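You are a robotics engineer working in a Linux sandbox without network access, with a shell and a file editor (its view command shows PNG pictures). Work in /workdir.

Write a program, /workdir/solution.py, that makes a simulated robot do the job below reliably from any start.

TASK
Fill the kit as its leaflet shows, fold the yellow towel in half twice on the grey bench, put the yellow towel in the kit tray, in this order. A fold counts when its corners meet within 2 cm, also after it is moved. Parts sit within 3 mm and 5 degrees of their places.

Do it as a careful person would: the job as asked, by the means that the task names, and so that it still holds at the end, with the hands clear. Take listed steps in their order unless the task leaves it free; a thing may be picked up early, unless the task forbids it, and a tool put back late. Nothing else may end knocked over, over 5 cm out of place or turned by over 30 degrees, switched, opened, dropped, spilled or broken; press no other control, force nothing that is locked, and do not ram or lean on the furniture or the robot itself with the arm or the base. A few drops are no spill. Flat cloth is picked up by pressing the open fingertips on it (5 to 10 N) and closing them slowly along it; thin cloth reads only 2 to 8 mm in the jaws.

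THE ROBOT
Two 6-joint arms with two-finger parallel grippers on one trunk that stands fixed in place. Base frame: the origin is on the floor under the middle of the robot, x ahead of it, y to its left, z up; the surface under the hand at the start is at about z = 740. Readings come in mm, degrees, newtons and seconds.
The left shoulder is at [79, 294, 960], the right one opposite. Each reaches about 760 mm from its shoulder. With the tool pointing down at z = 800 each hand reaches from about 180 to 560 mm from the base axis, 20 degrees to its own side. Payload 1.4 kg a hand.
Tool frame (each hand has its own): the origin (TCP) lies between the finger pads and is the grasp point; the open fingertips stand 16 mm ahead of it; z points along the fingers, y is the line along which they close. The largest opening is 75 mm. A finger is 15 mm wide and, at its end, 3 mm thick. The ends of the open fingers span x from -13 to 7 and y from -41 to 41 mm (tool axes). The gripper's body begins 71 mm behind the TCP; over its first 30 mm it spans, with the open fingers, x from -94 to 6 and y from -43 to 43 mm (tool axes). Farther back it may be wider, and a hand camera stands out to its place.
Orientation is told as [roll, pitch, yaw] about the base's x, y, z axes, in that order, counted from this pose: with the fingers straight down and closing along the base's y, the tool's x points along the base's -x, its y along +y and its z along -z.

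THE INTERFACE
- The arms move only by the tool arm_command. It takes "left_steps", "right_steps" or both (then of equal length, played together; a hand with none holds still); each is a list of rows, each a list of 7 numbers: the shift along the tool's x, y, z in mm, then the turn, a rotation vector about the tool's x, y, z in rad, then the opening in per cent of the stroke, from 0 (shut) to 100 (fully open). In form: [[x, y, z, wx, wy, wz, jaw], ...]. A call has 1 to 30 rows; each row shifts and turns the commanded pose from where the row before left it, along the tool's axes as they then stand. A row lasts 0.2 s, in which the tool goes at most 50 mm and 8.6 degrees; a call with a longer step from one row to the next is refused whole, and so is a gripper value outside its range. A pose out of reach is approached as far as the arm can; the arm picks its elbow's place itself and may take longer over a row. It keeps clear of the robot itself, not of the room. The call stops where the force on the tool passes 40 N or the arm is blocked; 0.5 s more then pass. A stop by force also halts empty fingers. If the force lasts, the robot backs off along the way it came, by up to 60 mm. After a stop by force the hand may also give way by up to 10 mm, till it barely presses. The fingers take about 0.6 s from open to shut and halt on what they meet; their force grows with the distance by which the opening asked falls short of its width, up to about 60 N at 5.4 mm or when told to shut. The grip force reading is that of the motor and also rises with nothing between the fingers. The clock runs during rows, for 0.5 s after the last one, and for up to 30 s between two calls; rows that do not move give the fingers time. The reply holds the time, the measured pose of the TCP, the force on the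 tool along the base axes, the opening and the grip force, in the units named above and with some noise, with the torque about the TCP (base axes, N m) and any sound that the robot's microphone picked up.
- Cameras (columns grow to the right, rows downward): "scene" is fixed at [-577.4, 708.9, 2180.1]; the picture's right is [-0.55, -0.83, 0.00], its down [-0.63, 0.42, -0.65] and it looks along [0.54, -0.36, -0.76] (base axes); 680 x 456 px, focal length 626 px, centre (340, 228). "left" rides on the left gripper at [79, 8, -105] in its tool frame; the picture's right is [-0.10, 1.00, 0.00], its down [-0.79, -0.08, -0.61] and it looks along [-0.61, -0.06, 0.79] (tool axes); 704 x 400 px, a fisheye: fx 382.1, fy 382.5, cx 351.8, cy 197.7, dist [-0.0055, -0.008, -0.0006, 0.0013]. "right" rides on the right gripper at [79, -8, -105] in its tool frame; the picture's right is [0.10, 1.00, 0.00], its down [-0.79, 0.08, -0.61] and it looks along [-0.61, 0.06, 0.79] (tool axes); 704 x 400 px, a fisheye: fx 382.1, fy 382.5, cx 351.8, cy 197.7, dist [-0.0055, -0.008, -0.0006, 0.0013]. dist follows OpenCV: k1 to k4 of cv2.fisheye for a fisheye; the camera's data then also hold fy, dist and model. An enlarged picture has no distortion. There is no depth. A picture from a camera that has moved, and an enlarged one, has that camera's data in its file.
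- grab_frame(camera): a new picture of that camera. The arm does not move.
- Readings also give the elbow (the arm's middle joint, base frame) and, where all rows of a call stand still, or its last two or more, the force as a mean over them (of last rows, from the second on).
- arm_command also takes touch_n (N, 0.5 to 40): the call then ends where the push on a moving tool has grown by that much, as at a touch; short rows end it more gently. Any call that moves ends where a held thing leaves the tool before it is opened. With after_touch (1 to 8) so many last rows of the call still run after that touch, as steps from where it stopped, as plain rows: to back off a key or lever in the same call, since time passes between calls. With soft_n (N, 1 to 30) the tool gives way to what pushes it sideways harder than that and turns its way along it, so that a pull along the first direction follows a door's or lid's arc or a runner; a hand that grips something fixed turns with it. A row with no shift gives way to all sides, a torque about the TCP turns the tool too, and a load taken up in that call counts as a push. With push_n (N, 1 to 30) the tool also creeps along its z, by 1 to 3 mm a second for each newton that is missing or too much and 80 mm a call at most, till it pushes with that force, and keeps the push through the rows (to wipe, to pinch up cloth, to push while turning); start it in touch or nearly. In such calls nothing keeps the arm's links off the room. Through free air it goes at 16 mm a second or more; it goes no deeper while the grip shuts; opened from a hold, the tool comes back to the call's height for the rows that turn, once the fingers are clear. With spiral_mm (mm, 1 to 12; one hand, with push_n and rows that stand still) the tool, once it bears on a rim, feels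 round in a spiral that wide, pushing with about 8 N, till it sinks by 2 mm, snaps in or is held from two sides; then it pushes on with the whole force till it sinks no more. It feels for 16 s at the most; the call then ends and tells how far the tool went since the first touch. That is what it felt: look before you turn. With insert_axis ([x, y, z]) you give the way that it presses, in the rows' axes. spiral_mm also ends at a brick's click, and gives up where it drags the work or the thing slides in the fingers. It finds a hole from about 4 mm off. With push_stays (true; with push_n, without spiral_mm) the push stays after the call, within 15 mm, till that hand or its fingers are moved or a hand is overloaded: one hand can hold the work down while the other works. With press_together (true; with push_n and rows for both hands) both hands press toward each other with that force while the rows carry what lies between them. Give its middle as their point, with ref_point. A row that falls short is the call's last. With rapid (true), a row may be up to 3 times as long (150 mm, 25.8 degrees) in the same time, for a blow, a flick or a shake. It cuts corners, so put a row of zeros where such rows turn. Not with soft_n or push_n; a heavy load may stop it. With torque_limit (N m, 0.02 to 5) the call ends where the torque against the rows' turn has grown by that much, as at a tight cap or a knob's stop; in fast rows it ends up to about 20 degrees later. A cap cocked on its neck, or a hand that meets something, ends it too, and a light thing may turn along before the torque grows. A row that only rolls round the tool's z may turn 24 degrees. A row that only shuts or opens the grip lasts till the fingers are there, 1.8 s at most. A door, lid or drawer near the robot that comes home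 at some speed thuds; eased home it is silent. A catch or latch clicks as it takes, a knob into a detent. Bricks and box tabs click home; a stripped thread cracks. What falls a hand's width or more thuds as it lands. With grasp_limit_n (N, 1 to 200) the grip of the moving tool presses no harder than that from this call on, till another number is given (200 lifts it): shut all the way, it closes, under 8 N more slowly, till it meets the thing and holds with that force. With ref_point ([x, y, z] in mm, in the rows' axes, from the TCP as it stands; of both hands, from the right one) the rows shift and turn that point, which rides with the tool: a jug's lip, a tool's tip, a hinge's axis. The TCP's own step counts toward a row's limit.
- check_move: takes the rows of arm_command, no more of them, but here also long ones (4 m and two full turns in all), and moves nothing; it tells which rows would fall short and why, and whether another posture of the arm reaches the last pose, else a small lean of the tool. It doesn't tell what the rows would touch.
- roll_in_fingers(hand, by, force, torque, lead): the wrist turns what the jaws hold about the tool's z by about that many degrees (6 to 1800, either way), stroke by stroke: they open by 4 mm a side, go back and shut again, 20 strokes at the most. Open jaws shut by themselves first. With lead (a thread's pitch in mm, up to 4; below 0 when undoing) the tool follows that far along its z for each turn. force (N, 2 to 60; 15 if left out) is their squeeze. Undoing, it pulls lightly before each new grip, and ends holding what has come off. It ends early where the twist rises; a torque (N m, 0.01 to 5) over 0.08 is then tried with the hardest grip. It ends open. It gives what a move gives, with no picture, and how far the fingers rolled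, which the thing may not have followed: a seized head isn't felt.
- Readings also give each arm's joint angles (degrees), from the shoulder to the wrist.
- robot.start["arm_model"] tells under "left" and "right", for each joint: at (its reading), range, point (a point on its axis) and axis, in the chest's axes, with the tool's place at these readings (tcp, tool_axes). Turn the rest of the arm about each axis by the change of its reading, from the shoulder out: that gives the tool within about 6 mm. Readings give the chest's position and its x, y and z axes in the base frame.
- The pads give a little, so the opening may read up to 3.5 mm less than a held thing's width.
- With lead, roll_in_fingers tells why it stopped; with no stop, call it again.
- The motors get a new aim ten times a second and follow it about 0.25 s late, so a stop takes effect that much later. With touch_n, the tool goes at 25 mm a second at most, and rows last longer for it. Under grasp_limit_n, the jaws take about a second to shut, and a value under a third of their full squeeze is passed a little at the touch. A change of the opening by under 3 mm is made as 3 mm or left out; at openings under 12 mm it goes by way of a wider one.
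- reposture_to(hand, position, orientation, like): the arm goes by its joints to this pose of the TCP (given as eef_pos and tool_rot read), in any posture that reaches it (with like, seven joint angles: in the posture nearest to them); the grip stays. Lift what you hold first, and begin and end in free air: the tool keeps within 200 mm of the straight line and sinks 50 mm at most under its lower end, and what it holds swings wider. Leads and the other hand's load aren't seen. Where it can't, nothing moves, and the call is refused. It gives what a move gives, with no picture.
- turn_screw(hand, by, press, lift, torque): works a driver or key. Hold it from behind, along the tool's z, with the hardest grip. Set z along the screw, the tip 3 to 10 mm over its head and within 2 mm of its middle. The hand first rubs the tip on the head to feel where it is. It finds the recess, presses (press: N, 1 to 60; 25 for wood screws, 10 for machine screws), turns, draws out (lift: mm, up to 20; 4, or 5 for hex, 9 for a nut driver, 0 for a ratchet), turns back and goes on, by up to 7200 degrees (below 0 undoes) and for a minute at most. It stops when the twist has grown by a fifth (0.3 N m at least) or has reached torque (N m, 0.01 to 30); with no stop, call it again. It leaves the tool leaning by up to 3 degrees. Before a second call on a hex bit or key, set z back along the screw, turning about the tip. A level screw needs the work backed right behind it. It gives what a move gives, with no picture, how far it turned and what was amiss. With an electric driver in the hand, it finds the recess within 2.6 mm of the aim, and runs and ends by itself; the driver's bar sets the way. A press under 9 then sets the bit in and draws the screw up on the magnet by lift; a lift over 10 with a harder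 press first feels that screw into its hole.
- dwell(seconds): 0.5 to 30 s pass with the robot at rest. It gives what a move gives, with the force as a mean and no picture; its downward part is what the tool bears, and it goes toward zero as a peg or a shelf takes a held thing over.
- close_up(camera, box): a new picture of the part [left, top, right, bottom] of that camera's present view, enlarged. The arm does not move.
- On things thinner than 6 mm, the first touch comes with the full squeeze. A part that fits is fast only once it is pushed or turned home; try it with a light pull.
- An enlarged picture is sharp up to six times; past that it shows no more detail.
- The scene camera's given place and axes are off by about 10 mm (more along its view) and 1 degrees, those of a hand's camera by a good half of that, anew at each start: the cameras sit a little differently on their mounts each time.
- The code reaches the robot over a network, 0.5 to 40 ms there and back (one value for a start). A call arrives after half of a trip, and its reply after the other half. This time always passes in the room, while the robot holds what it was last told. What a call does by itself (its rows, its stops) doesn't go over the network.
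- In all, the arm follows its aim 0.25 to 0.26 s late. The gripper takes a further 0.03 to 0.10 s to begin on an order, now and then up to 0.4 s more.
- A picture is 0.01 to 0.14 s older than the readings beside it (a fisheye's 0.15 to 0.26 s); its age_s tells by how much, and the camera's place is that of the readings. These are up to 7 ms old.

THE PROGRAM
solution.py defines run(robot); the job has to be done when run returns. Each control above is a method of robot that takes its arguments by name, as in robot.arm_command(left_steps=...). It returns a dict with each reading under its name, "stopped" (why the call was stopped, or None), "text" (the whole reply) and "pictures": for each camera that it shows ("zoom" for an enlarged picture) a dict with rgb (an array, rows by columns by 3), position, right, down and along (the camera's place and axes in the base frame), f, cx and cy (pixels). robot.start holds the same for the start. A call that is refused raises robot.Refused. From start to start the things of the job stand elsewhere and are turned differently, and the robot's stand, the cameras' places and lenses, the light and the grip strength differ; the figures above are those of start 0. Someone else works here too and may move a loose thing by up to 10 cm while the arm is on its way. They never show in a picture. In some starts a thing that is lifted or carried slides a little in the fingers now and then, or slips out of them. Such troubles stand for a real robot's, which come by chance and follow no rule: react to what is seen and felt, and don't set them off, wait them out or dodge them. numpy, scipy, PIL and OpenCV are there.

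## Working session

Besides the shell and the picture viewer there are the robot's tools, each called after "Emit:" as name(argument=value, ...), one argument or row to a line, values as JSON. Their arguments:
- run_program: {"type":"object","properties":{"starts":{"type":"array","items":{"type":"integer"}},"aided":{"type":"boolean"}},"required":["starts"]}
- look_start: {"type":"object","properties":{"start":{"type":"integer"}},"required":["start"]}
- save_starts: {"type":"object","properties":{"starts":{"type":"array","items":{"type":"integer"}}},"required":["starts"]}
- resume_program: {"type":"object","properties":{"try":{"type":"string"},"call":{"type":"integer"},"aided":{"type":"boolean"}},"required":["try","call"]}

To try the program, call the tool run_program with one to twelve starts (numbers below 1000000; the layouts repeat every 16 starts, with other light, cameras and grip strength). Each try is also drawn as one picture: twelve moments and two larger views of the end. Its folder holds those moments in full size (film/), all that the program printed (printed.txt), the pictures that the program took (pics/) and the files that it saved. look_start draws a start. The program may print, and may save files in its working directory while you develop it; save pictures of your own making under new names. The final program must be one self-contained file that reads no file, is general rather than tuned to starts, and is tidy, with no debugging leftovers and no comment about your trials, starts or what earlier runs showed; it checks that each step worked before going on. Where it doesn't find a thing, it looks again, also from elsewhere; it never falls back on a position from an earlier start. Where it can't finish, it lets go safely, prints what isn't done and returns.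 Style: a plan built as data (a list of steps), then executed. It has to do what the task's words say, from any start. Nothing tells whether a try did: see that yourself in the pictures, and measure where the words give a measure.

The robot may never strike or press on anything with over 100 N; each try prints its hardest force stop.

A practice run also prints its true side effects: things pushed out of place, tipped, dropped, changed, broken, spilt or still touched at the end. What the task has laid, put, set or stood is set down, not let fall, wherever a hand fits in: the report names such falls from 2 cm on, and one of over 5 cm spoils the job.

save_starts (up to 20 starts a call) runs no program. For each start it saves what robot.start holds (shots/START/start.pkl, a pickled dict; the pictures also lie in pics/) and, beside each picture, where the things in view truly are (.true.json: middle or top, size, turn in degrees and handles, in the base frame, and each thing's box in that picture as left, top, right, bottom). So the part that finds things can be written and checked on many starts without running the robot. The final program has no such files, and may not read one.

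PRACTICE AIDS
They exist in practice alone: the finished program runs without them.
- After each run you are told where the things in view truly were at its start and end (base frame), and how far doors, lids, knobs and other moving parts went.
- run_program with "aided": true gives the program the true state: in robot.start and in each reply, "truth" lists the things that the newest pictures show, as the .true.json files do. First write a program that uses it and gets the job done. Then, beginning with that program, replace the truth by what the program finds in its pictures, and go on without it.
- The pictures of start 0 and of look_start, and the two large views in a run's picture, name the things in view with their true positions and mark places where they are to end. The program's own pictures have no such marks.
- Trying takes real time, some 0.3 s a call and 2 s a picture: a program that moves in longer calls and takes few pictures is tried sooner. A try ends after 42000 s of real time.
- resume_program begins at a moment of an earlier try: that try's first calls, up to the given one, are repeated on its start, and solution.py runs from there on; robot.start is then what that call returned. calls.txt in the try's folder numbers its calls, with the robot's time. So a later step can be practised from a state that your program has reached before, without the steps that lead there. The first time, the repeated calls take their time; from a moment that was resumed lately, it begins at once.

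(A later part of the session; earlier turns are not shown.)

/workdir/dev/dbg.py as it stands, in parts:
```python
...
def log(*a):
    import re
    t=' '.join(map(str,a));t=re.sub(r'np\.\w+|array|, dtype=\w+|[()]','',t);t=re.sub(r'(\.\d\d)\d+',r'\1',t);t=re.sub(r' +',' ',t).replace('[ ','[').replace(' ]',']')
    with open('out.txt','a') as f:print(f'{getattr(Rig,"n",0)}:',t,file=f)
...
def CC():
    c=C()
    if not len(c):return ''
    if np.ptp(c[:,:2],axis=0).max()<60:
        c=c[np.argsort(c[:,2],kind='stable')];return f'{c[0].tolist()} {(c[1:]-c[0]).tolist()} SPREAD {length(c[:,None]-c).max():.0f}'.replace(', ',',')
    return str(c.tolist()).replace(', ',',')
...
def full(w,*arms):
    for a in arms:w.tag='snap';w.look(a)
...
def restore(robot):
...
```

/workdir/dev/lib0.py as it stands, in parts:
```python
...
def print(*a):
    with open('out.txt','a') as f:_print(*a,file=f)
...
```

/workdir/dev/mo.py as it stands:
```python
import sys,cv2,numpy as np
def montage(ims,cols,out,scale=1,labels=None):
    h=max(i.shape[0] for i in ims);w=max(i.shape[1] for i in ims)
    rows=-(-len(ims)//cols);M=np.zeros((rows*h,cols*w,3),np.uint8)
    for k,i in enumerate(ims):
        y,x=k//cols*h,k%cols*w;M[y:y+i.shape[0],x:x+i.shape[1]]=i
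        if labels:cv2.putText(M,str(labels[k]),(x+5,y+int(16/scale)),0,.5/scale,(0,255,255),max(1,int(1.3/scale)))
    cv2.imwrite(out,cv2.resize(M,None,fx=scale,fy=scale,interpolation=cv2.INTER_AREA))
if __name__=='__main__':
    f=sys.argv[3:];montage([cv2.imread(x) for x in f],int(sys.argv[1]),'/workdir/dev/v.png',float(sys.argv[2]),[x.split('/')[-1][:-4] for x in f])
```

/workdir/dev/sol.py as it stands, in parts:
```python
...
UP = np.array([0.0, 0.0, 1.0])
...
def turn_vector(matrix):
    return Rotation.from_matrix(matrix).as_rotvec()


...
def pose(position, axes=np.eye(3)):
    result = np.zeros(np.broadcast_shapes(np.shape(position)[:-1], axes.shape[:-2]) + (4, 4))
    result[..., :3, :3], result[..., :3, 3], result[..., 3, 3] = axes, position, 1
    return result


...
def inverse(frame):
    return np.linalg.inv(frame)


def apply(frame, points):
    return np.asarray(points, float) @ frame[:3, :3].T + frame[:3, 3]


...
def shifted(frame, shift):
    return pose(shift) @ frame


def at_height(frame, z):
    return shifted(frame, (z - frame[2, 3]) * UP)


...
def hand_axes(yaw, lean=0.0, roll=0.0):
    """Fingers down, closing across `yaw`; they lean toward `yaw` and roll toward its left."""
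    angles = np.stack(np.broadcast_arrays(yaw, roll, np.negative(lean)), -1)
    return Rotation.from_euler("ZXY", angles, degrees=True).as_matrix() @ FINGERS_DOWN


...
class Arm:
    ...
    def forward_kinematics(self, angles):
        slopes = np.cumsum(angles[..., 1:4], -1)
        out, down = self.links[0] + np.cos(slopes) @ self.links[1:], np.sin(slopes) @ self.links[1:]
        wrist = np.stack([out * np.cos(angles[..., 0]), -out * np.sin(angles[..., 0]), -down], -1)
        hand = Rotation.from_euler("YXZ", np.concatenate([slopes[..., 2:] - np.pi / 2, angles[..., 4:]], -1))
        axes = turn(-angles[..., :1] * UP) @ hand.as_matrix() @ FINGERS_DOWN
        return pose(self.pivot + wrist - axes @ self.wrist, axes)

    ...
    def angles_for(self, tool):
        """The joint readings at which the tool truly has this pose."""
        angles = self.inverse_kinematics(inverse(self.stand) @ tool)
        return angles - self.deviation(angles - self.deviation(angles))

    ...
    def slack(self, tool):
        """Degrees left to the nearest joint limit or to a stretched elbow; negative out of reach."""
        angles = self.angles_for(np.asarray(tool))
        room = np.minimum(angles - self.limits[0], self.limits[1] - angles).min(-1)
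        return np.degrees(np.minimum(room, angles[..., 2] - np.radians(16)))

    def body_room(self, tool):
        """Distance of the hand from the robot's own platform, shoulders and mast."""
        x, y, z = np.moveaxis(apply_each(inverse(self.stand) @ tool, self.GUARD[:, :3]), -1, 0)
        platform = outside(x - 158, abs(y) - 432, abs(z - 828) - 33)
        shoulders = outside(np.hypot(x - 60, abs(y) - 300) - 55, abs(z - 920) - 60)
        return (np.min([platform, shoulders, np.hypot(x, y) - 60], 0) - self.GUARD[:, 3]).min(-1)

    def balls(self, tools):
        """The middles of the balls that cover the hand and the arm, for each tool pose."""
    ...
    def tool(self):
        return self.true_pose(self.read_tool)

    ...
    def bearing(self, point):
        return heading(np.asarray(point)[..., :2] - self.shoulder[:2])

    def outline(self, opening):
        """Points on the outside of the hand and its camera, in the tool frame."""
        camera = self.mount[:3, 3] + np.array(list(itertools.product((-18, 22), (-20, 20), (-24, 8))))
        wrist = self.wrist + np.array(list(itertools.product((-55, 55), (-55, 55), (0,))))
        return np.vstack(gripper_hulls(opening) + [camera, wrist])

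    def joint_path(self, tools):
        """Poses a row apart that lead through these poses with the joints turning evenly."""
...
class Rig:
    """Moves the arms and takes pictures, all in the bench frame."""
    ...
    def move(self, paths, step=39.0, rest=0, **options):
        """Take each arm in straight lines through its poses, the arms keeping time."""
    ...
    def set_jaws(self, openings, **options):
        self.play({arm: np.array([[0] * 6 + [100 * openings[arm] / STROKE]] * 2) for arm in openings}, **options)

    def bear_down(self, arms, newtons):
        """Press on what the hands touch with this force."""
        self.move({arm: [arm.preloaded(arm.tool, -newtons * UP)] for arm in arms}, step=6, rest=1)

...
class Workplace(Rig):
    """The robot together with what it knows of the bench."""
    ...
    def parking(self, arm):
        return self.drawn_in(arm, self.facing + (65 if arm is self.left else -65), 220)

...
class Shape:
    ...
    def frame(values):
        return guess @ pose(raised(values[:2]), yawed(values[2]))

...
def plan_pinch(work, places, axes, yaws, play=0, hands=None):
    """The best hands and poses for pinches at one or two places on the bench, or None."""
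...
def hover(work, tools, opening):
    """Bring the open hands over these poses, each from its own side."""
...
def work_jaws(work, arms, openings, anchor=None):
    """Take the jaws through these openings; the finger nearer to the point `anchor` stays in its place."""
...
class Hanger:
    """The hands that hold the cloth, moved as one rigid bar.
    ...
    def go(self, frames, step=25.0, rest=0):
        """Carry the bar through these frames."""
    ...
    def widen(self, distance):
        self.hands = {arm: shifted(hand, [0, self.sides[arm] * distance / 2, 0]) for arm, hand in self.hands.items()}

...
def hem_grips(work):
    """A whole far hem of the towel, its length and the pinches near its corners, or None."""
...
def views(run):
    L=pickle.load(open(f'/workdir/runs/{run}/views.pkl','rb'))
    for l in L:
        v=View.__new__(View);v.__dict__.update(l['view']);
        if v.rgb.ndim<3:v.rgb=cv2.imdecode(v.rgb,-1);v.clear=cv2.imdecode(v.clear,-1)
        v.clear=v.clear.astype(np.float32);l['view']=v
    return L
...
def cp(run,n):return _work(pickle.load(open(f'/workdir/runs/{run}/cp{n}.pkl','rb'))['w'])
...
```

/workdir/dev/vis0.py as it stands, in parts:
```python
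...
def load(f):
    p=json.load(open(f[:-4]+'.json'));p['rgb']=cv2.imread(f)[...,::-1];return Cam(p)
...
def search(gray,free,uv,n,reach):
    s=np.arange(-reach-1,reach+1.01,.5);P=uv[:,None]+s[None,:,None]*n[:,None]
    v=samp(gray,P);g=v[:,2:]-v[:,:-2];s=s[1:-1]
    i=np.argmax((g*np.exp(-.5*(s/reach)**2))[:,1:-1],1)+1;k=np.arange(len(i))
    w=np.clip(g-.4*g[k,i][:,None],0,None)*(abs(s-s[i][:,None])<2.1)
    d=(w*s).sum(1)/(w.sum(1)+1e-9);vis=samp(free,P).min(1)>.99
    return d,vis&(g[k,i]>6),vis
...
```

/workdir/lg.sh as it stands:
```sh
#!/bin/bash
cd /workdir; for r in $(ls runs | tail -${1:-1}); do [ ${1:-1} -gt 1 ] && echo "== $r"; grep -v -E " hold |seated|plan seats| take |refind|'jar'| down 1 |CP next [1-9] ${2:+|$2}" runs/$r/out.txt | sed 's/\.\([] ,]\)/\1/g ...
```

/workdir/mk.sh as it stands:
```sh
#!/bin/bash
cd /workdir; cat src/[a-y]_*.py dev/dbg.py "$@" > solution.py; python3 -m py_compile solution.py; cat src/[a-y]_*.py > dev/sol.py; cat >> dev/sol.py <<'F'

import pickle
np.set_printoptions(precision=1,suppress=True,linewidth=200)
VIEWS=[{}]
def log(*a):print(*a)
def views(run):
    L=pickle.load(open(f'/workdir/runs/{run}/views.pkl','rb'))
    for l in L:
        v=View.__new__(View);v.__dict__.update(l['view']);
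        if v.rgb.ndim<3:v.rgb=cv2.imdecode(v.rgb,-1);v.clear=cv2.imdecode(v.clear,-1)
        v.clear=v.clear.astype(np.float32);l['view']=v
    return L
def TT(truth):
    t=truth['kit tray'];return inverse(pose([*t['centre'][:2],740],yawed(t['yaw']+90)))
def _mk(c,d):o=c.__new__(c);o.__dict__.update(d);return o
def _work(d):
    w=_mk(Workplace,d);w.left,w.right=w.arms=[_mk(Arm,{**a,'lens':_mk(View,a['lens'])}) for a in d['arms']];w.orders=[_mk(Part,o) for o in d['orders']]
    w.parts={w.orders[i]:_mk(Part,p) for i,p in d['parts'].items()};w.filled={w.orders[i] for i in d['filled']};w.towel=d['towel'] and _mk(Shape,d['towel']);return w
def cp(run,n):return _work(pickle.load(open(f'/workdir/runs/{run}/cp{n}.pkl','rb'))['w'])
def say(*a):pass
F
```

View /workdir/dev/v.png

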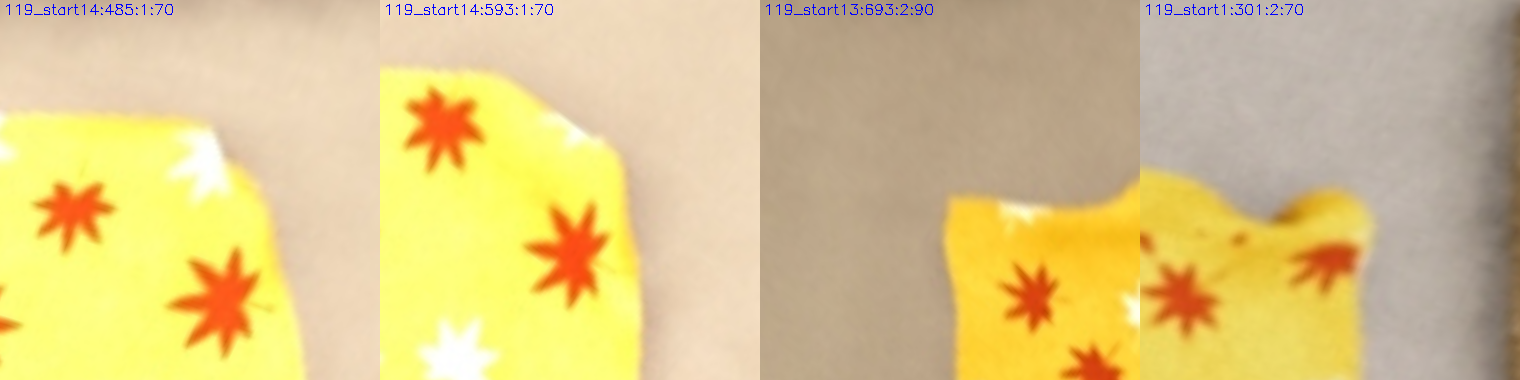

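```bash
cd /workdir && cat > fl.sh <<'E'
#!/bin/bash
# fold logs of runs matching $1, from step $2 up to step $3
cd /workdir; for r in $(ls runs | grep -E "$1"); do echo "== $r"; awk -v a=${2:-11} -v b=${3:-19} '/CP next/{k=$4;next} (k>=a&&k<=b)||k==""' runs/$r/out.txt | grep -v -E " hold |seated|plan seats| take |refind|'jar'| down 1 |left the tool${4:+|$4}" | sed 's/\.\([] ,]\)/\1/g; s/ ,/,/g; s/, /,/g; s/lying end/LE/' | cut -c1-${5:-150}; done
E
chmod +x fl.sh; ./fl.sh '119_start(0|1|13|14)$' 11 19 'shut|hung|plan|RESYNC'
```

```text
== 119_start0
476: LE [-3.2 5.4 -0.5] 0.37 0.01 [90,80,128,128]
480: 327 [[18,-112,1],[18,104,2]] [11,20]
485: LE [-2.2 16.2 -2] 0.48 0.01 [87,87,0,0]
485: [[74,-144,7],[4,-168,1],[4,166,7],[82,117,17]]
490: [[19,-117,5],[17,108,5]] [[6,-129,2],[-12,-165,1],[-23,172,7],[33,130,13]]
494: [[5,-164,2],[-14,-169,1],[-27,169,4],[24,152,19]]
499: [[5,-164,2],[-14,-169,1],[-30,165,6],[9,165,18]]
508: [[2,-159,11],[-15,-168,1],[-30,165,6],[10,164,18]]
515: shape 0.49 [8 23] 0 [155 336] 10 [13,3,2,1] [[70,185,11],[87,193,1],[89,-140,6],[50,-138,18]]
520: LE [1.3 -8.4 2.5] 0.27 0.01 [0,0,88,88]
525: [47 -16 2] [[318,-67,11],[326,-85,1],[68,-47,44],[56,-27,21]]
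528: [48 23 10] 3.1 [[13,58,13],[2,75,1],[19,68,20],[24,48,9]]
535: [[12,58,13],[1,75,1],[11,68,8],[12,34,9]]
538: [[8,60,4],[2,77,1],[14,90,1],[8,35,5]]
540: [[5,47,6],[-2,65,1],[7,75,2],[1,12,6]]
542: [[3,50,5],[-3,68,1],[2,88,1],[-7,6,5]]
549: shape 0.27 [8 120] -4 [165 178] 16 [7,5,13,12] [[58,188,5],[76,194,1],[96,190,1],[14,198,5]]
552: FAIL check the second fold the towel's corners do not meet
== 119_start1
262: LE [-5 -1.4 1.3] 0.40 0.00 [126,125,88,81]
266: 338 [[15,-115,4],[19,113,1]] [-1,-1]
271: LE [11.9 5.5 -6.4] 0.31 0.01 [84,51,90,90]
271: [[63,-127,6],[10,-162,12],[32,157,1],[40,120,8]]
276: [[16,-116,5],[19,115,4]] [[2,-134,2],[-14,-160,12],[-8,160,1],[5,129,4]]
280: [[5,-174,1],[-15,-164,8],[-20,160,1],[8,159,9]]
285: [[5,-174,1],[-15,-164,8],[-24,154,2],[-8,157,17]]
294: [[4,-172,6],[-17,-162,9],[-24,154,2],[-8,157,17]]
301: shape 0.5 [38 42] -4 [157 336] 15 [2,7,7,2] [[110,208,6],[130,196,9],[104,-116,5],[85,-117,17]]
302: FAIL check the first fold the towel's corners do not meet
550: LE [1 0.2 -0.2] 0.34 0.00 [114,112,78,78]
554: 333 [[14,-112,2],[15,116,3]] [-1,16]
559: LE [1.2 15.3 -5.1] 0.40 0.01 [106,102,0,0]
559: [[71,-132,6],[31,-142,1],[1,160,1],[56,117,7]]
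564: [[15,-114,4],[17,117,6]] [[2,-128,3],[20,-151,1],[0,162,1],[9,131,7]]
568: [[0,-162,1],[21,-159,0],[-1,163,1],[8,164,11]]
573: [[0,-162,1],[21,-159,0],[-4,158,1],[12,169,10]]
582: [[-1,-163,4],[21,-156,1],[-4,159,1],[12,169,10]]
590: shape 0.5 [28 36] -4 [156 339] 8 [5,7,8,3] [[121,189,4],[99,184,1],[95,-131,1],[80,-140,11]]
596: LE [-1.4 4.4 -3.3] 0.29 0.00 [0,0,84,81]
601: [51 -15 3] [[331,-66,6],[324,-46,1],[29,-61,32],[48,-33,44]]
604: [51 20 9] 3.7 [[10,77,6],[17,57,1],[38,75,31],[24,52,18]]
611: [[9,77,5],[17,57,1],[20,79,25],[12,57,18]]
614: [[8,76,1],[17,57,1],[17,88,8],[-2,72,1]]
616: [[8,76,1],[17,57,1],[15,83,11],[-2,72,1]]
618: [[8,77,3],[17,58,1],[15,88,7],[-2,80,1]]
625: shape 0.26 [35 125] -6 [164 168] 9 [8,5,9,7] [97,184,1] [[24,17,0],[20,8,2],[30,1,6]] SPREAD 31
630: crease 36.77 ['left',-7,20,'right',-6,0]
642: taken 3.7,48 2.1,38 [68,195,1] [[15,20,0],[17,11,1],[27,1,10]] SPREAD 29
645: alone 29.7,206 2.1,38 [68,195,1] [[16,20,0],[18,11,1],[27,1,10]] SPREAD 29
646: FAIL put the towel in the tray the fingers did not catch all layers
648: real time 2366
== 119_start13
393: LE [-5.2 -2 0.8] 0.38 0.02 [88,78,86,80]
397: 334 [[13,-109,1],[14,112,1]] [12,9]
402: LE [5.9 6.3 -0.1] 0.40 0.01 [77,54,87,87]
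402: [[4,-161,8],[62,-129,10],[56,117,6],[6,162,1]]
406: [[13,-108,5],[14,112,4]] [[0,-161,8],[7,-123,8],[12,127,3],[-9,165,1]]
410: [[1,-170,2],[5,-156,9],[9,152,1],[-9,168,1]]
415: [[1,-170,2],[5,-156,9],[-7,172,2],[-17,162,1]]
424: [[1,-170,5],[0,-153,12],[-8,171,2],[-18,161,1]]
431: shape 0.49 [-4 80] 2 [154 340] 6 [5,10,1,5] [[67,257,5],[68,240,12],[73,-84,2],[83,-75,1]]
436: LE [3.1 -5.8 -0.8] 0.25 0.01 [0,0,78,62]
441: [44 -13 2] [[337,-68,6],[321,-68,12],[31,-39,50],[13,-49,14]]
444: [45 20 11] 3.0 [[4,81,6],[20,79,13],[24,66,20],[54,47,41]]
451: [[3,80,6],[18,79,12],[2,61,25],[27,61,39]]
454: [[2,79,6],[16,79,11],[-21,59,7],[9,74,9]]
456: [[3,78,6],[16,78,11],[-22,53,6],[9,72,9]]
458: [[2,79,5],[16,79,10],[-25,55,3],[8,78,10]]
466: shape 0.27 [-5 175] 2 [155 184] 17 [7,3,18,9] [43,276,4] [[26,-26,1],[27,-39,5],[25,-31,5]] SPREAD 48
469: FAIL check the second fold the towel's corners do not meet
== 119_start14
275: LE [-4.6 -2.4 1.5] 0.39 0.04 [90,83,89,73]
279: 339 [[14,-116,2],[11,117,0]] [8,15]
284: LE [8.2 -0.6 -0.4] 0.38 0.02 [84,31,64,64]
284: [[47,128,3],[22,148,1],[2,-164,5],[62,-131,8]]
289: [[14,-117,5],[11,118,5]] [[1,136,7],[17,149,1],[2,-163,6],[7,-133,9]]
293: [[-6,167,2],[17,152,0],[2,-171,1],[7,-168,8]]
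298: [[-6,167,2],[15,148,1],[2,-171,1],[7,-168,8]]
307: [[-5,167,1],[15,148,1],[0,-168,3],[6,-164,11]]
314: shape 0.49 [-10 90] 1 [156 337] 17 [4,4,0,23] [[74,-71,1],[54,-52,1],[68,263,3],[62,259,11]]
315: FAIL check the first fold the towel's corners do not meet
```

```bash
cd /workdir/dev && python3 vc.py 119 12,14 370 4
```

```text
(no output)
```

View /workdir/dev/v.png

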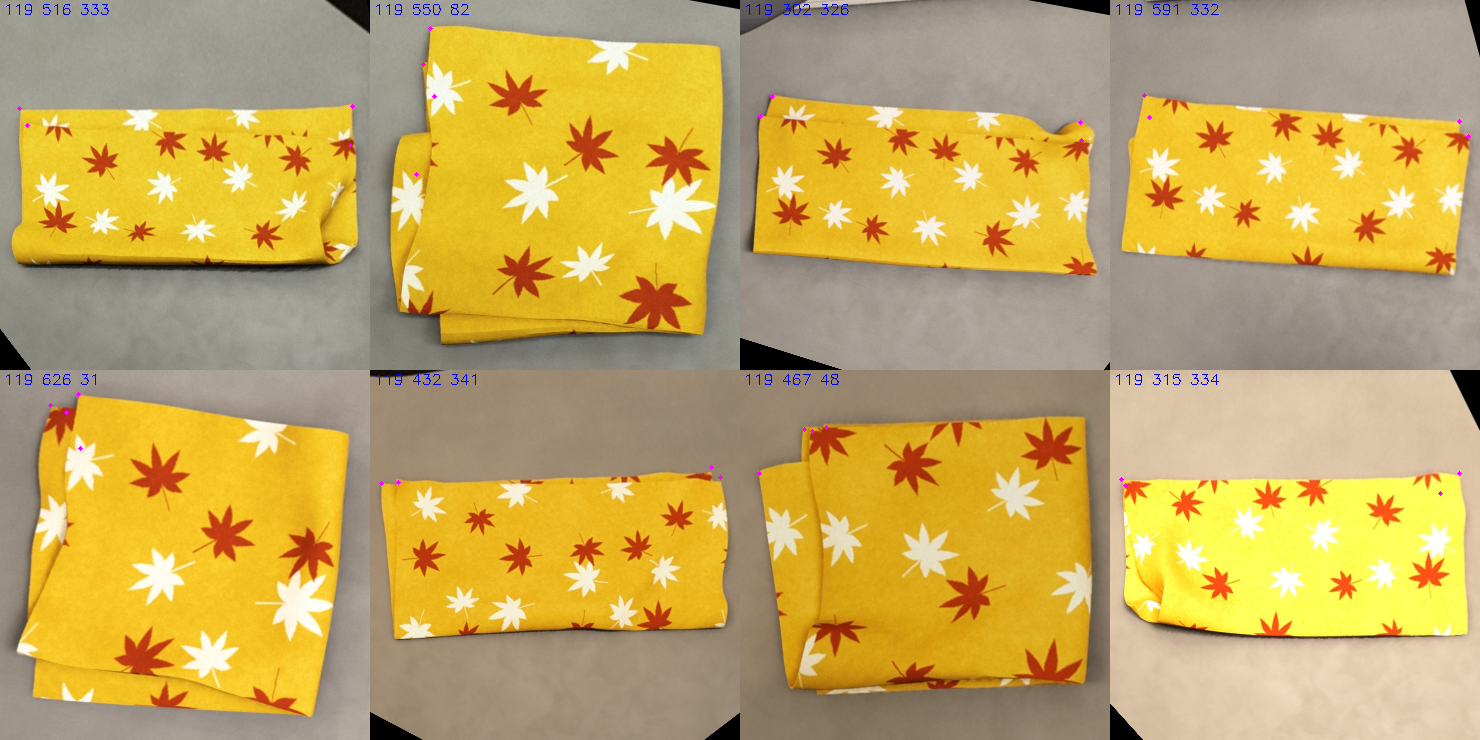

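```bash
cd /workdir && sed -n '/^def fold_once/,/^def check_fold/p' src_ridge/i_fold.py | grep -v -E "log\(|say\(" | cut -c1-170 | head -75; echo ......; sed -n '/^def fold_again/,/^def check_fold/p' src_face/i_fold.py | grep -v -E "log\(|say\(" | cut -c1-170
```

```text
def fold_once(work):
    """Lift the towel by its middle line, so that its halves hang together, and lay it down doubled."""
    tools, half = middle_grips(work), work.towel_size[1] / 2
    pinch(work, tools, 56)
    hanger = Hanger(work, tools, 180)
    hanger.widen(6)
    end = pose(raised(folding_place(work, 0.5) + [-10, 0]), yawed(SLANT + 90)) @ pose([20 - half / 2, 0, 0])
    first, last = (at_height(frame, half + 15) for frame in (hanger.frame, end @ pose([half, 0, 0])))
    hanger.go([blend(first, last, share) for share in np.linspace(0, 1, 5)], 18)
    hanger.lay(end, half - 16)


def fold_again(work):
    """Lift the doubled towel by one end, trail its other end onto the bench, and lay the first on it."""
    size, depth = work.towel.rectangle()[1], 46
    hanger, hang = take_near_end(work, depth), size[0] - depth
    end = pose([work.right.shoulder[0] + 435, folding_place(work)[1], 0], yawed(180))
    hanger.go([hanger.frame @ pose([-60, 0, 150]), end @ pose([-70, 0, hang + 28])], rest=5)
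    stations = (-62, hang + 11), (60, hang - 27), (100, hang - 52), (160, hang - 132), (110, 98)
    hanger.go([end @ pose([x, 0, z]) for x, z in stations], 20, 2)
    top = apply(hanger.frame, list(itertools.product((-22, 40), np.linspace(-100, 100, 7), (-30, 28))))
    end = lying_end(work, end, size[1], top)
    hanger.put_down(end @ pose([4, -3, 0]), depth)
    work.expect_towel(end, [-30, -110], [200, 110])


def check_fold(work, parts):
......
def fold_again(work):
    """Hold the doubled towel's left end down and draw its right end over onto it."""
    (left, right), (frame, (width, depth), _) = work.arms, work.towel.rectangle()
    work.park(left)
    hem = find_end(work, right, frame @ pose([0, -depth / 2, 0], yawed(90)), width)
    take_edge(work, hem @ pose([0, width / 2, 0]), -90, [16, -40, 0], [18, -54, 55], [40, -97, 24], 2)
    draw = max(apply(inverse(ahead(work, 0, -140)), hem[:3, 3])[1], 10) * -hem[:3, 0]
    work.move({right: [at_height(shifted(right.tool, share * draw), 56) for share in (0.3, 1)]}, step=10)
    end = find_end(work, left, shifted(hem @ pose([depth, 0, 0], yawed(180)), draw), width)
    pin = apply(end, [10, -34, 0])
    hold_down(work, left, pin)
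    taken = right.tool @ pose(FINGERTIP * UP)
    turned = end @ pose([34 - OVERLAP, 15, 0], hand_axes(90, 8, 12))
    arc = [at_height(blend(taken, turned, share), z) @ pose(-FINGERTIP * UP)
           for share, z in ((0.03, 50), (0.15, 85), (0.35, 105), (0.55, 105), (0.75, 72), (0.9, 30), (1, 14))]
    work.move({right: [eased(work, {right: tool})[right] for tool in arc]}, 15, 2)
    work.settle({right: right.aim})
    full(work, left, right)
    if not has_cloth(right):
        raise Failure("the towel slipped from the fingers")
    work.expect_towel(end, [-30, -width / 2 - 30], [200, width / 2 + 30])
    work.towel_size = np.array([width, depth / 2])
    work.move({left: [left.tool, shifted(left.tool, 8 * UP), shifted(left.tool, 60 * UP - 100 * end[:3, 0])]}, step=12)
    work_jaws(work, [right], [12, 24, 36, 48, 48], frame[:3, 3])
    rise(work, work.arms)


def check_fold(work, layers):
```

```bash
cd /workdir/dev && cat > vt.py <<'E'
import sys,os
exec(open('/workdir/dev/sol.py').read())
from mo import montage
runs=sorted(os.listdir('/workdir/runs'))
R=runs[-int(sys.argv[1]):] if sys.argv[1].isdigit() and len(sys.argv[1])<3 else [r for r in runs if re.search(sys.argv[1],r)]
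ims=[];lab=[]
for r in R:
    for l in views(r):
        if l['tag'] in sys.argv[2].split(','):
            im=l['view'].rgb[...,::-1];k=min(704/im.shape[1],400/im.shape[0]);im=cv2.resize(im,None,fx=k,fy=k,interpolation=cv2.INTER_AREA)[:400,:704];o=np.zeros((400,704,3),np.uint8);o[:im.shape[0],:im.shape[1]]=im;ims.append(o);lab.append(f"{r[:3]}s{r[9:]} {l['n']}")
s=eval('slice(%s)'%sys.argv[5]) if len(sys.argv)>5 else slice(None)
montage(ims[s],min(len(ims[s]),int(sys.argv[3])),'v.png',float(sys.argv[4]),lab[s])
E
python3 vt.py '119_start(1|13)$' snap,slant 4 0.55
```

```text
(no output)
```

View /workdir/dev/v.png

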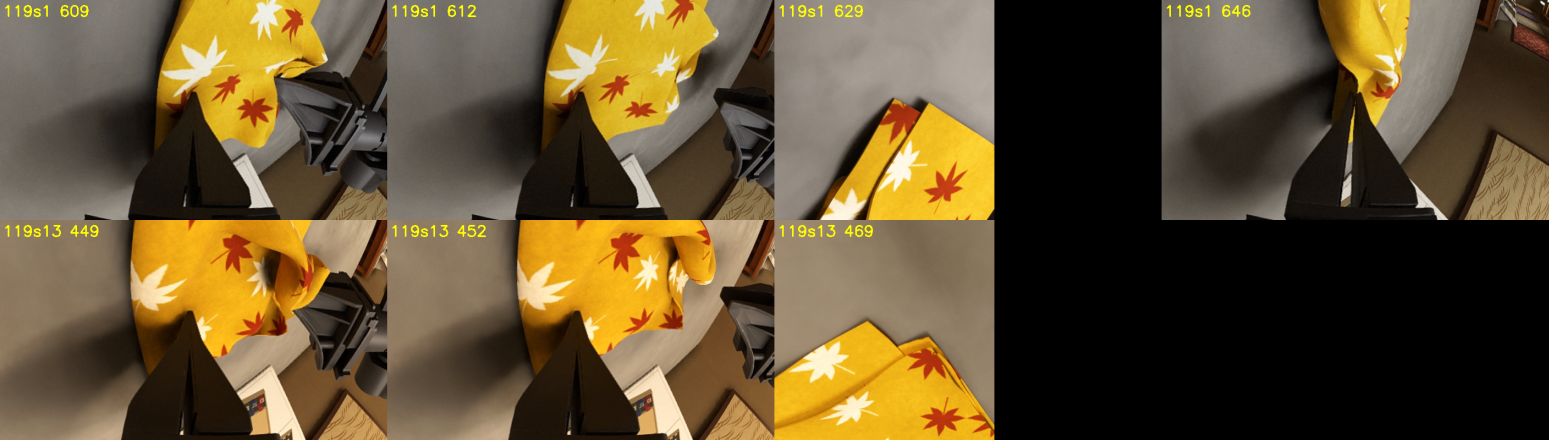

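```bash
cd /workdir && cat > dev/m5.py <<'E'
def W(w):return [(a.width,w.last[a.hand+'_grip_force']) for a in w.arms]
@guarded
def run(robot):
    w,k=restore(robot);Rig.k=11
    guess,span,tools=hem_grips(w)
    hover(w,tools,50)
    w.move({arm: [shifted(tool, 12 * UP)] for arm, tool in tools.items()}, step=20, rest=1)
    w.move({arm: [shifted(tool, UP)] for arm, tool in tools.items()}, step=6)
    w.bear_down(tools, 7)
    work_jaws(w,tools,list(np.arange(45,8,-4)),guess[:3,3]);log(9,W(w),CC())
    for l,r in((6,6),(5,5),(5,4),(5,3.5)):
        w.set_jaws({w.left:l,w.right:r});log(l,r,W(w),w.last['clock'])
    log(w.last['text'][:300].replace('\n','|'))
    h=Hanger(w,w.arms,180)
    for x,z in((10,40),(50,150),(60,345)):
        h.go([at_height(h.frame@pose([x/2,0,0]),z)],rest=2);log(z,W(w),CC())
    full(w,*w.arms)
    h.widen(20);h.go([h.frame],6,2);log('wide',W(w),CC())
    h.widen(20);h.go([h.frame],6,2);log('wide',W(w),CC())
    full(w,*w.arms)
E
./mk.sh dev/m5.py
```

```text
(no output)
```

Emit:
resume_program(
  try="092_start0",
  call=346,
  aided=true,
)

```text
start 0: the program ran to its end; ended at 780 s after 21 calls; force stops 0; side effects: kit towel is still touched; picture: runs/120_start0/film.png
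truly, at the start (base frame, mm): red plum stamp middle [372.0, -189.0, 760.0], turned 6.0 degrees; blue wave stamp middle [398.0, -303.0, 760.0], turned 167.0 degrees; green pine stamp middle [606.0, -168.0, 760.0], turned 37.0 degrees; purple iris stamp middle [316.0, -292.0, 760.0], turned 147.0 degrees; red ink jar middle [464.0, -340.0, 760.0], turned 137.0 degrees; blue ink jar middle [444.0, -231.0, 760.0], turned 59.0 degrees; green ink jar middle [509.0, -223.0, 760.0], turned 87.0 degrees; yellow towel middle [476.0, 320.0, 761.0], its own corners [[503.0, 335.0, 741.0], [512.0, 238.0, 748.0], [498.0, 262.0, 789.0], [377.0, 364.0, 741.0]], 28% lying open; grey bench top [585.0, 180.0, 740.0], turned 90.0 degrees; kit tray top [499.0, -5.0, 745.0], turned 90.0 degrees; kit tray middle [445.0, -5.0, 753.0], turned -90.0 degrees
truly, at the end (base frame, mm): red plum stamp middle [316.0, -224.0, 765.0], turned -91.0 degrees; blue wave stamp middle [315.0, -276.0, 765.0], turned -91.0 degrees; green pine stamp middle [314.0, -328.0, 765.0], turned -91.0 degrees; purple iris stamp middle [312.0, -380.0, 765.0], turned -91.0 degrees; red ink jar middle [367.0, -239.0, 765.0], turned -121.0 degrees; blue ink jar middle [366.0, -303.0, 765.0], turned 56.0 degrees; green ink jar middle [363.0, -367.0, 765.0], turned 115.0 degrees; yellow towel middle [482.0, -48.0, 892.0], its own corners [[540.0, -19.0, 824.0], [505.0, -1.0, 744.0], [492.0, -83.0, 803.0], [527.0, -66.0, 1058.0]], 17% lying open; grey bench top [585.0, 180.0, 740.0], turned 90.0 degrees; kit tray top [504.0, -306.0, 745.0], turned 89.0 degrees; kit leaflet middle [786.0, 47.0, 873.0], turned -83.0 degrees; kit tray middle [450.0, -305.0, 753.0], turned -91.0 degrees
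```

```bash
cd /workdir; ./lg.sh 1 "" 330
```

```text
354: 9 [9.0, 0.0, 7.7, 0.9] [[130,201,1],[-180,235,10],[-181,-101,1],[128,-67,10]]
355: 6 6 [6.2, 0.0, 5.2, 0.0] 765.6
356: 5 5 [4.8, 0.0, 5.2, 0.0] 766.8
357: 5 4 [4.8, 0.1, 4.7, 0.1] 768.9
358: 5 3.5 [4.8, 0.0, 3.1, 2.0] 769.8
358: clock: 769.8|left_eef_pos: [557.3, 173.8, 757.1]|left_tool_rot: [-0.3, -10.1, -1.7]|left_ft_force: [-0.3, 1.4, 8.7]|left_mean force: [0.42, 0.95, 7.93]|left_wrist_torque: [0.01, 0.01, 0.0]|left_width: 4.8|left_grip_force: 0.0|left_joint angles: [13.8, 69.4, 0.0, 46.0, 54.6, 91.9, 12.0]|left_elbow: [
359: 40 [4.9, 0.8, 3.1, 2.5] [[130,189,24],[-179,235,10],[-181,-101,1],[124,-47,6]]
360: 150 [4.9, 0.0, 3.1, 3.0] [[115,189,142],[-138,229,10],[-145,-103,1],[102,-38,115]]
361: 345 [4.9, 0.0, 3.1, 2.5] [[120,-21,89],[60,-8,2],[10,-54,55],[84,-45,321]]
364: wide [4.9, 0.1, 3.1, 2.8] [[102,14,87],[60,3,6],[58,-69,66],[83,-49,318]]
365: wide [4.9, 0.1, 3.1, 2.6] [[97,-14,84],[60,4,4],[47,-79,63],[82,-61,318]]
367: real time 910
```

```bash
cd /workdir && for r in $(ls runs | grep -E '^(08[0-9]|09[0-4])'); do grep -A8 "CP next 12" runs/$r/out.txt | grep -E "shape" | sed "s/^/${r/_start/s} /; s/\.\([] ,]\)/\1/g" | awk '$4>0.4 && $4<0.6' | sed -E "s/\[[0-9 ]+\] \['[^]]*\]//" | cut -c1-150; done | head -24; sed -n '/^def middle_grips/,/^def fold_once/p' src_ridge/i_fold.py | head -24; grep -n SLANT src_ridge/*.py | head -3
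```

```text
080s7 487: shape 0.5 [8 59] 34 [314 164] 6  [[95,212,1],[-163,38,1],[-157,39,24],[95,195,26]]
084s7 493: shape 0.53 [12 60] 34 [314 173] 7  [[94,217,1],[-163,40,1],[-152,30,14],[102,203,18]]
085s7 494: shape 0.51 [1 96] 45 [317 164] 6  [[57,266,1],[-164,46,1],[-162,46,5],[58,261,16]]
086s7 494: shape 0.51 [-12 90] 49 [317 164] 3  [[34,262,1],[-177,26,1],[-172,27,10],[32,262,13]]
092s0 372: shape 0.42 [14 58] 39 [282 152] 41 [[76,205,1],[59,193,3],[-142,-49,1],[-104,-26,3]]
092s0 375: shape 0.43 [17 58] 39 [283 157] 45 [[76,205,1],[59,193,3],[-142,-49,1],[-104,-26,3]]
092s0 549: shape 0.5 [-11 68] 32 [313 164] 8 [6, 7, 7, 3] [[-188,51,9],[76,214,9],[78,215,11],[-161,54,11]]
092s0 569: shape 0.48 [-13 71] 32 [302 166] 20 [0, 3, 6, 25] [[-165,58,16],[70,217,9],[71,217,10],[-161,58,9]]
092s1 374: shape 0.44 [65 50] 25 [327 142] 23 [5, 21, 2, 16] [[-87,75,31],[-88,44,1],[183,185,1],[180,163,3]]
092s1 377: shape 0.47 [66 46] 25 [331 149] 26 [5, 24, 2, 16] [[-87,75,31],[-88,44,1],[183,185,1],[180,163,3]]
092s12 318: shape 0.51 [42 117] 32 [316 164] 5 [1, 2, 7, 5] [[127,266,1],[-134,100,9],[-120,86,3],[135,254,2]]
092s12 537: shape 0.5 [19 114] 40 [330 159] 20 [4, 4, 3, 23] [[-127,43,2],[-138,80,3],[94,281,1],[100,270,15]]
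092s13 593: shape 0.5 [-11 76] 34 [314 165] 5 [1, 2, 7, 1] [[70,228,10],[-177,54,21],[-189,54,5],[65,228,1]]
092s7 327: shape 0.51 [5 60] 36 [335 156] 9 [3, 2, 2, 5] [[98,223,1],[83,215,6],[-171,23,19],[-171,25,1]]
092s7 347: shape 0.47 [8 58] 33 [312 156] 17 [20, -1, 2, 5] [[97,209,1],[83,202,5],[-102,77,7],[-172,22,1]]
092s7 350: shape 0.48 [9 59] 33 [315 157] 15 [18, -2, 2, 5] [[97,209,1],[83,202,5],[-102,77,7],[-172,22,1]]
def middle_grips(work):
    """Pinches at both ends of the flat towel's middle line, or None."""
    corners = np.array([corner.apex for corner in work.towel.quadrangle()])
    right, left = corners[:2].mean(0), corners[2:].mean(0)
    along = unit(left - right)
    return plan_pinch(work, [right + 32 * along, left - 32 * along], heading(along) + 90, alike=True)


def is_flat(shape):
    _, size, stray = shape.rectangle()
    return size.min() > 0.93 * TOWEL_SIDE and stray < 16 and all(corner.doubt < 1.5 for corner in shape.quadrangle())


def spread_towel(work):
    """Lift the towel and lay it out again till it lies flat, within reach of both hands."""
    for _ in range(8):
        see_towel(work)
        if is_flat(work.towel) and middle_grips(work):
            work.towel_size = work.towel.rectangle()[1][::-1]
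            return
        tools = edge_grips(work)
        if tools:
            hang_out(work, tools)
        else:
src_ridge/g_towel.py:8:SLANT = 30.0
src_ridge/g_towel.py:72:        usual = SLANT / 2 + wrapped(yaw - SLANT / 2, 90)
src_ridge/i_fold.py:133:    end = pose(raised(folding_place(work, 0.5) + [-10, 0]), yawed(SLANT + 90)) @ pose([20 - half / 2, 0, 0])
```

```bash
cd /workdir && for s in 0 12 13; do echo == $s; grep -B6 "did not get where" runs/119_start$s/out.txt | sed 's/\.\([] ,]\)/\1/g; s/ ,/,/g; s/, /,/g' | grep -v CP | cut -c1-260; done; echo == 3; grep -B7 "FAIL put" runs/119_start3/out.txt | cut -c1-130 | head -24; grep -B3 "did not catch" runs/119_start[03]/out.txt -h | cut -c1-150; grep -h "STOP" runs/119*/out.txt | grep -v "left the tool" | cut -c1-200; grep -c REACH runs/119*/out.txt | tr '\n' ' '
```

```text
== 0
260: shape 0.87 [9 66] 5 [294 314] 17 [4,25,6,7] [[-129,-97,11],[-152,203,13],[135,237,1],[143,-43,1]]
260: pair 2.6 [104 215 -114 195] [-81 -76] True
266: REACH ["right hand n: row 8 row 8: the arm would meet the robot's body; short by 6.0 mm and 1.0 degrees"]
267: shut 2.9,2 2.6,3 [[-130,-89,11],[-142,179,14],[129,208,13],[145,-36,1]]
271: taut 293.93 265.69
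272: FAIL spread the towel the hands did not get where they were sent
== 12
238: shape 0.44 [23 153] -8 [192 283] 60 [[-59,306,1],[137,180,25],[22,91,1],[-64,49,1]]
238: pair 4.6 [110 189 -25 285] [242 -97] True
245: STOP stopped in row 9 left hand: the held thing left the tool; the commanded pose is now the measured one
246: REACH ["left hand o: row 2 row 2: the arm would meet the robot's body; short by 9.0 mm and 2.0 degrees"]
246: shut 7.5,5 8.7,2 [[-57,297,3],[122,178,34],[22,92,1],[-64,51,1]]
247: REACH ["left hand o: row 1 row 1: the arm would meet the robot's body; short by 19.0 mm and 0.0 degrees"]
247: FAIL spread the towel the hands did not get where they were sent
== 13
760: shape 0.64 [20 84] 2 [260 271] 44 [[158,-42,4],[60,217,2],[-87,252,35],[-61,-47,6]]
760: pair 3.1 [-74 -41 120 -30] [95 100] True
767: STOP stopped in row 8 right hand: the held thing left the tool; the commanded pose is now the measured one
768: REACH ["right hand n: row 2 row 2: the arm would meet the robot's body; short by 5.0 mm and 1.0 degrees"]
768: shut 11.6,1 12.2,3 [[151,-40,2],[60,217,1],[-38,227,3],[-61,-49,22]]
769: FAIL spread the towel the hands did not get where they were sent
== 3
148:  seated 183, 0.97 3.6 4.8 0.72, 37, 0.16
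152:  hold [-2 0 14 0 0 0] 0.47 0.52 tray 200, 0.99
154:  hold [0 0 0 0 0 0] 0.53 0.58 tray 189, 0.96
159:  down 1 [0.1 0.5 3.3] [0.1 1. -2.2] [3.9, 1.0]
164:  seated 182, 0.95 3.8 5.9 0.74, 35, 0.14
166: STOP stopped in row 1 right hand: the held thing left the tool; the commanded pose is now the measured one
193: fallen [-70.2 62.8 20.] 0.53 [-72.5, 61.6, 37.], [0., -0., -1.]
193: FAIL put the ink jars in their pockets no jar that is left can be reached
194: CP next 5 fill_pockets t 401.6 308
209: CP next 6 find_parts t 443.8 337
209: plan seats 23.99
211: take jar 2 [20.3 296.8] False [-4, 4, 0, 0, 0, 0], 0.23, 0.27
233: fallen [-70.6 63.2 20.] 0.58 [-68.4, 61.6, 25.], [0., 0., -1.]
233: FAIL put the ink jars in their pockets no jar that is left can be reached
299: shape 0.25 [-22. -26.] 1 [94. 282.] 35 [[19,95,1],[-66,61,1],[53,-106,31],[19,-57,20]]
299: pair 3.1 [39. -124. 10. 78.] [188. 179.] True
307: shut 0.0, 1 2.6, 2 [[22,97,1],[-63,59,1],[30,-116,21],[26,-55,21]]
307: FAIL spread the towel the fingers did not catch the cloth
--
553: shape 0.85 [74. 208.] -1 [270. 328.] 18 [4, 8, 4, 1] [[214,367,1],[-74,367,19],[-22,47,8],[207,39,1]]
553: pair -0.0 [185. 76. 193. 336.] [179. 177.] True
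561: shut 2.2, -4 0.0, -1 [[201,369,1],[-54,375,20],[-26,47,7],[207,41,2]]
561: FAIL spread the towel the fingers did not catch the cloth
362: STOP stopped in row 7 left hand: the arm was blocked arm near the other arm; the commanded pose is now the measured one
643: STOP stopped in row 10 left hand: the force on the tool passed its limit at 42 N the readings are from after the stop; the commanded pose is now the measured one
runs/119_start0/out.txt:1 runs/119_start1/out.txt:0 runs/119_start12/out.txt:72 runs/119_start13/out.txt:1 runs/119_start14/out.txt:1 runs/119_start3/out.txt:0 
```

```bash
cd /workdir && awk -F: '$1>=247 && $1<=256' runs/119_start12/out.txt | cut -c1-170; ls runs/119_start12/cp* runs/119_start0/cp2[67]* runs/119_start13/cp7[5-9]* | sed 's/.*start//' | tr '\n' ' '; cd dev; python3 - <<'E'
from sol import *
import glob,re
for r,n,pl,ax in(('119_start12',238,[[110,189],[-25,285]],[242,-97]),('119_start0',260,[[104,215],[-114,195]],[-81,-76]),('119_start13',760,[[-74,-41],[120,-30]],[95,100])):
    N=sorted(int(re.findall(r'cp(\d+)',f)[0]) for f in glob.glob(f'../runs/{r}/cp*.pkl'))
    w=cp(r,max(k for k in N if k<n))
    T=plan_pinch(w,pl,ax,np.add.outer(ax,[-90,90]),20)
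    for a,t in T.items():print(r,a.hand,'base',apply(inverse(a.stand),t[:3,3]).round(),np.degrees(a.angles_for(t)).round(),'body',a.body_room(t).round())
    w=cp(r,min(k for k in N if k>n))
    print('  after',[(np.degrees(a.angles_for(a.tool)).round(),a.read_tool[:3,3].round()) for a in w.arms])
print(np.degrees(w.left.limits).round(),w.left.links,w.left.wrist)
E
```

```text
247: REACH ["left hand o: row 1 row 1: the arm would meet the robot's body; short by 19.0 mm and 0.0 degrees"]
247: FAIL spread the towel the hands did not get where they were sent
250: REACH ["left hand o: row 1 row 1: the arm would meet the robot's body; short by 12.0 mm and 0.0 degrees"]
251: CP next 10 spread_towel t 480.6 541
252: REACH ["right hand n: row 1 row 1: the arm can't take that pose from this posture; short by 6.0 mm and 0.0 degrees"]
253: RESYNC 654.91, 55.86
255: REACH ["left hand o: row 1 row 1: the arm would meet the robot's body; short by 35.0 mm and 0.0 degrees"]
255: RESYNC 380.73, 77.92
256: REACH ["left hand o: row 1 row 1: the arm would meet the robot's body; short by 34.0 mm and 0.0 degrees"]
256: RESYNC 380.73, 77.92
0/cp277.pkl 12/cp14.pkl 12/cp158.pkl 12/cp161.pkl 12/cp173.pkl 12/cp190.pkl 12/cp211.pkl 12/cp232.pkl 12/cp251.pkl 12/cp296.pkl 12/cp344.pkl 12/cp5.pkl 12/cp76.pkl 12/cp9.pkl 13/cp75.pkl 13/cp754.pkl 13/cp774.pkl 119_start12 right base [485.  91. 753.] [-47. -17.  27.  57. -27. -48.] body 170.0
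119_start12 left base [355. 180. 751.] [ 27. -66. 141. -28.  14.  15.] body 34.0
  after [(array([ 27., -67., 142., -27.,  14.,  16.]), array([353., 180., 753.])), (array([-47., -20.,  33.,  58., -26., -49.]), array([478.,  86., 763.]))]
119_start0 left base [546. 210. 752.] [ 10. -31.  54.  54.   4.  17.] body 257.0
119_start0 right base [315. 191. 751.] [-64. -19.  29.  64. -18. -49.] body 15.0
  after [(array([ 10., -54.,  87.,  18.,  23., 100.]), array([600., 231., 846.])), (array([-17., -48.,  75.,  25.,   8.,  87.]), array([ 613., -158.,  848.]))]
119_start13 right base [346. -93. 755.] [-43. -64. 127. -11. -25. -29.] body 24.0
119_start13 left base [545. -87. 748.] [ 42. -15.  27.  42.  19.  24.] body 226.0
  after [(array([ 32., -67., 112.,  15.,  56.,  97.]), array([466., 179., 853.])), (array([-18., -58.,  83.,  43.,  29.,  79.]), array([ 495., -115.,  852.]))]
[[-148. -178.  -12.  -74.  -88. -118.]
 [ 173.   28.  161.  102.   88.  118.]] [ 20.  264.  252.2  74.1] [ -44.    -0.1 -166.2]
```

```bash
cd /workdir/dev; python3 - <<'E'
from sol import *
w=cp('119_start12',251);a=w.left
print(apply(a.read_tool,a.GUARD[:,:3]).round().tolist())
print(apply(inverse(a.stand),a.balls(a.tool[None])[0,12:]).round().tolist())
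print(a.body_room(a.tool),a.body_room(a.stand@a.read_tool),np.degrees(a.offsets))
D=pickle.load(open('chk.pkl','rb'));print(type(D),len(D),str(D[0])[:600])
E
grep -n check_move *.py | head -5
```

```text
[[362.0, 177.0, 756.0], [364.0, 153.0, 856.0], [314.0, 150.0, 799.0], [353.0, 164.0, 888.0], [200.0, 188.0, 782.0], [271.0, 191.0, 906.0], [363.0, 183.0, 756.0], [369.0, 207.0, 855.0], [321.0, 220.0, 798.0], [357.0, 200.0, 888.0], [202.0, 206.0, 782.0], [271.0, 191.0, 906.0]]
[[314.0, 169.0, 946.0], [234.0, 210.0, 951.0], [216.0, 219.0, 1008.0], [204.0, 225.0, 1057.0], [193.0, 231.0, 1105.0], [181.0, 237.0, 1154.0], [170.0, 243.0, 1203.0], [147.0, 255.0, 1142.0], [124.0, 267.0, 1081.0]]
27.693514616781414 31.695989070984773 [ 0.   0.1  0.7 -0.7 -0.7 -0.6]
<class 'list'> 160 ('right', array([[-0.7, -1.1,  1.4,  1.2, -0.8, -1. ],
       [-0.8, -1.1,  1.4,  1.2, -0.8, -1.1],
       [-0.8, -1.1,  1.4,  1.2, -0.8, -1.1],
       [-0.8, -1.2,  1.5,  1.2, -0.8, -1.1],
       [-0.8, -1.2,  1.5,  1.2, -0.8, -1.2],
       [-0.8, -1.2,  1.5,  1.2, -0.8, -1.2],
       [-0.9, -1.2,  1.6,  1.2, -0.8, -1.2],
       [-0.9, -1.2,  1.6,  1.3, -0.8, -1.2],
       [-0.9, -1.2,  1.6,  1.3, -0.8, -1.3],
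       [-0.9, -1.3,  1.6,  1.3, -0.8, -1.3],
       [-1. , -1.3,  1.6,  1.3, -0.8, -1.3],
       [-1. , -1.3,  1.7,  1.3, -0.8, -1.4],
       [-1. , -1.3,  1.7,  1.3, -0.8, -1.4],
     
e7.py:10:            r=robot.check_move(**{a.hand+'_steps':w.rows(a,T).tolist()});k+=1;out.append((a.hand,a.angles_for(T),r['text']))
k1.py:18:        try:r=robot.check_move(**rows)['text']
m7.py:20:            r=robot.check_move(**{a.hand+'_steps':np.c_[st[:,:3,3],turn_vector(st[:,:3,:3]),np.full(len(st),a.jaw/.75)].tolist()})
```

```bash
cd /workdir; python3 -c "
import cv2,glob
f=sorted(glob.glob('runs/119_start12/film/*'));print(f[-4:]);im=cv2.imread('runs/119_start12/film.png');print(im.shape);h=im.shape[0];cv2.imwrite('dev/v.png',cv2.resize(im[int(h*.6):],None,fx=.7,fy=.7,interpolation=cv2.INTER_AREA))"
```

```text
['runs/119_start12/film/08_273s.png', 'runs/119_start12/film/09_369s.png', 'runs/119_start12/film/10_465s.png', 'runs/119_start12/film/11_555s.png']
(1000, 1280, 3)
```

View /workdir/dev/v.png

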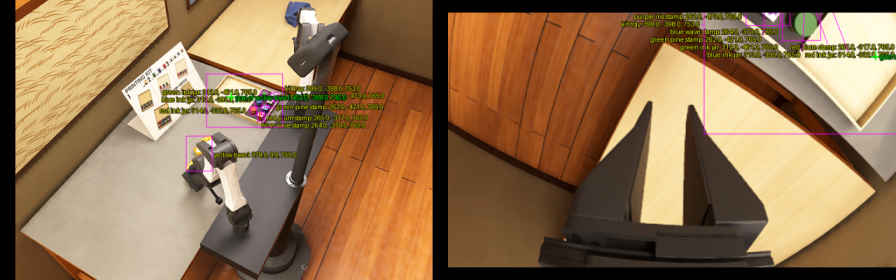

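```bash
cd /workdir; cat > dev/m7.py <<'E'
@guarded
def run(robot):
    w=Workplace(robot);rng=np.random.default_rng(1);out=[]
    for a in w.arms:w.move({a:a.joint_path([a.tool,w.parking(a)])})
    for k in range(260):
        a=w.arms[k%2];s=1 if a is w.left else -1
        for _ in range(3000):
            y=s*rng.uniform(-220,450);z=rng.choice([15,15,40,70,110]);p=np.array([480,y,z]);ax=hand_axes(a.bearing(p*[.7,1,1])+rng.uniform(-100,100),rng.uniform(-20,55),rng.uniform(-35,35))
            T=pose(p-np.outer(np.arange(0,330,3),[1,0,0]),np.broadcast_to(ax,(110,3,3)));b=a.body_room(T)
            i=np.argmax(b<62);T=T[i:i+22]
            if i and len(T)==22 and a.slack(T).min()>2 and apply(T[0],a.outline(30))[:,2].min()>-8:break
        P=a.joint_path([a.aim,shifted(T[0],[30,0,90])]);P=np.array([*P[np.linspace(0,len(P)-1,7).astype(int)[1:]],*T])
        P=np.array([a.command,*a.forward_kinematics(a.angles_for(P))]);st=inverse(P[:-1])@P[1:]
        try:r=robot.check_move(**{a.hand+'_steps':np.c_[st[:,:3,3],turn_vector(st[:,:3,:3]),np.full(len(st),40)].tolist()})['text']
        except robot.Refused as e:r='REFUSED'
        out.append((a.hand,P[1:],r))
    pickle.dump(out,open('/workdir/dev/chk2.pkl','wb'));log(out[0][2][:500])
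E
./mk.sh dev/m7.py
```

```text
(no output)
```

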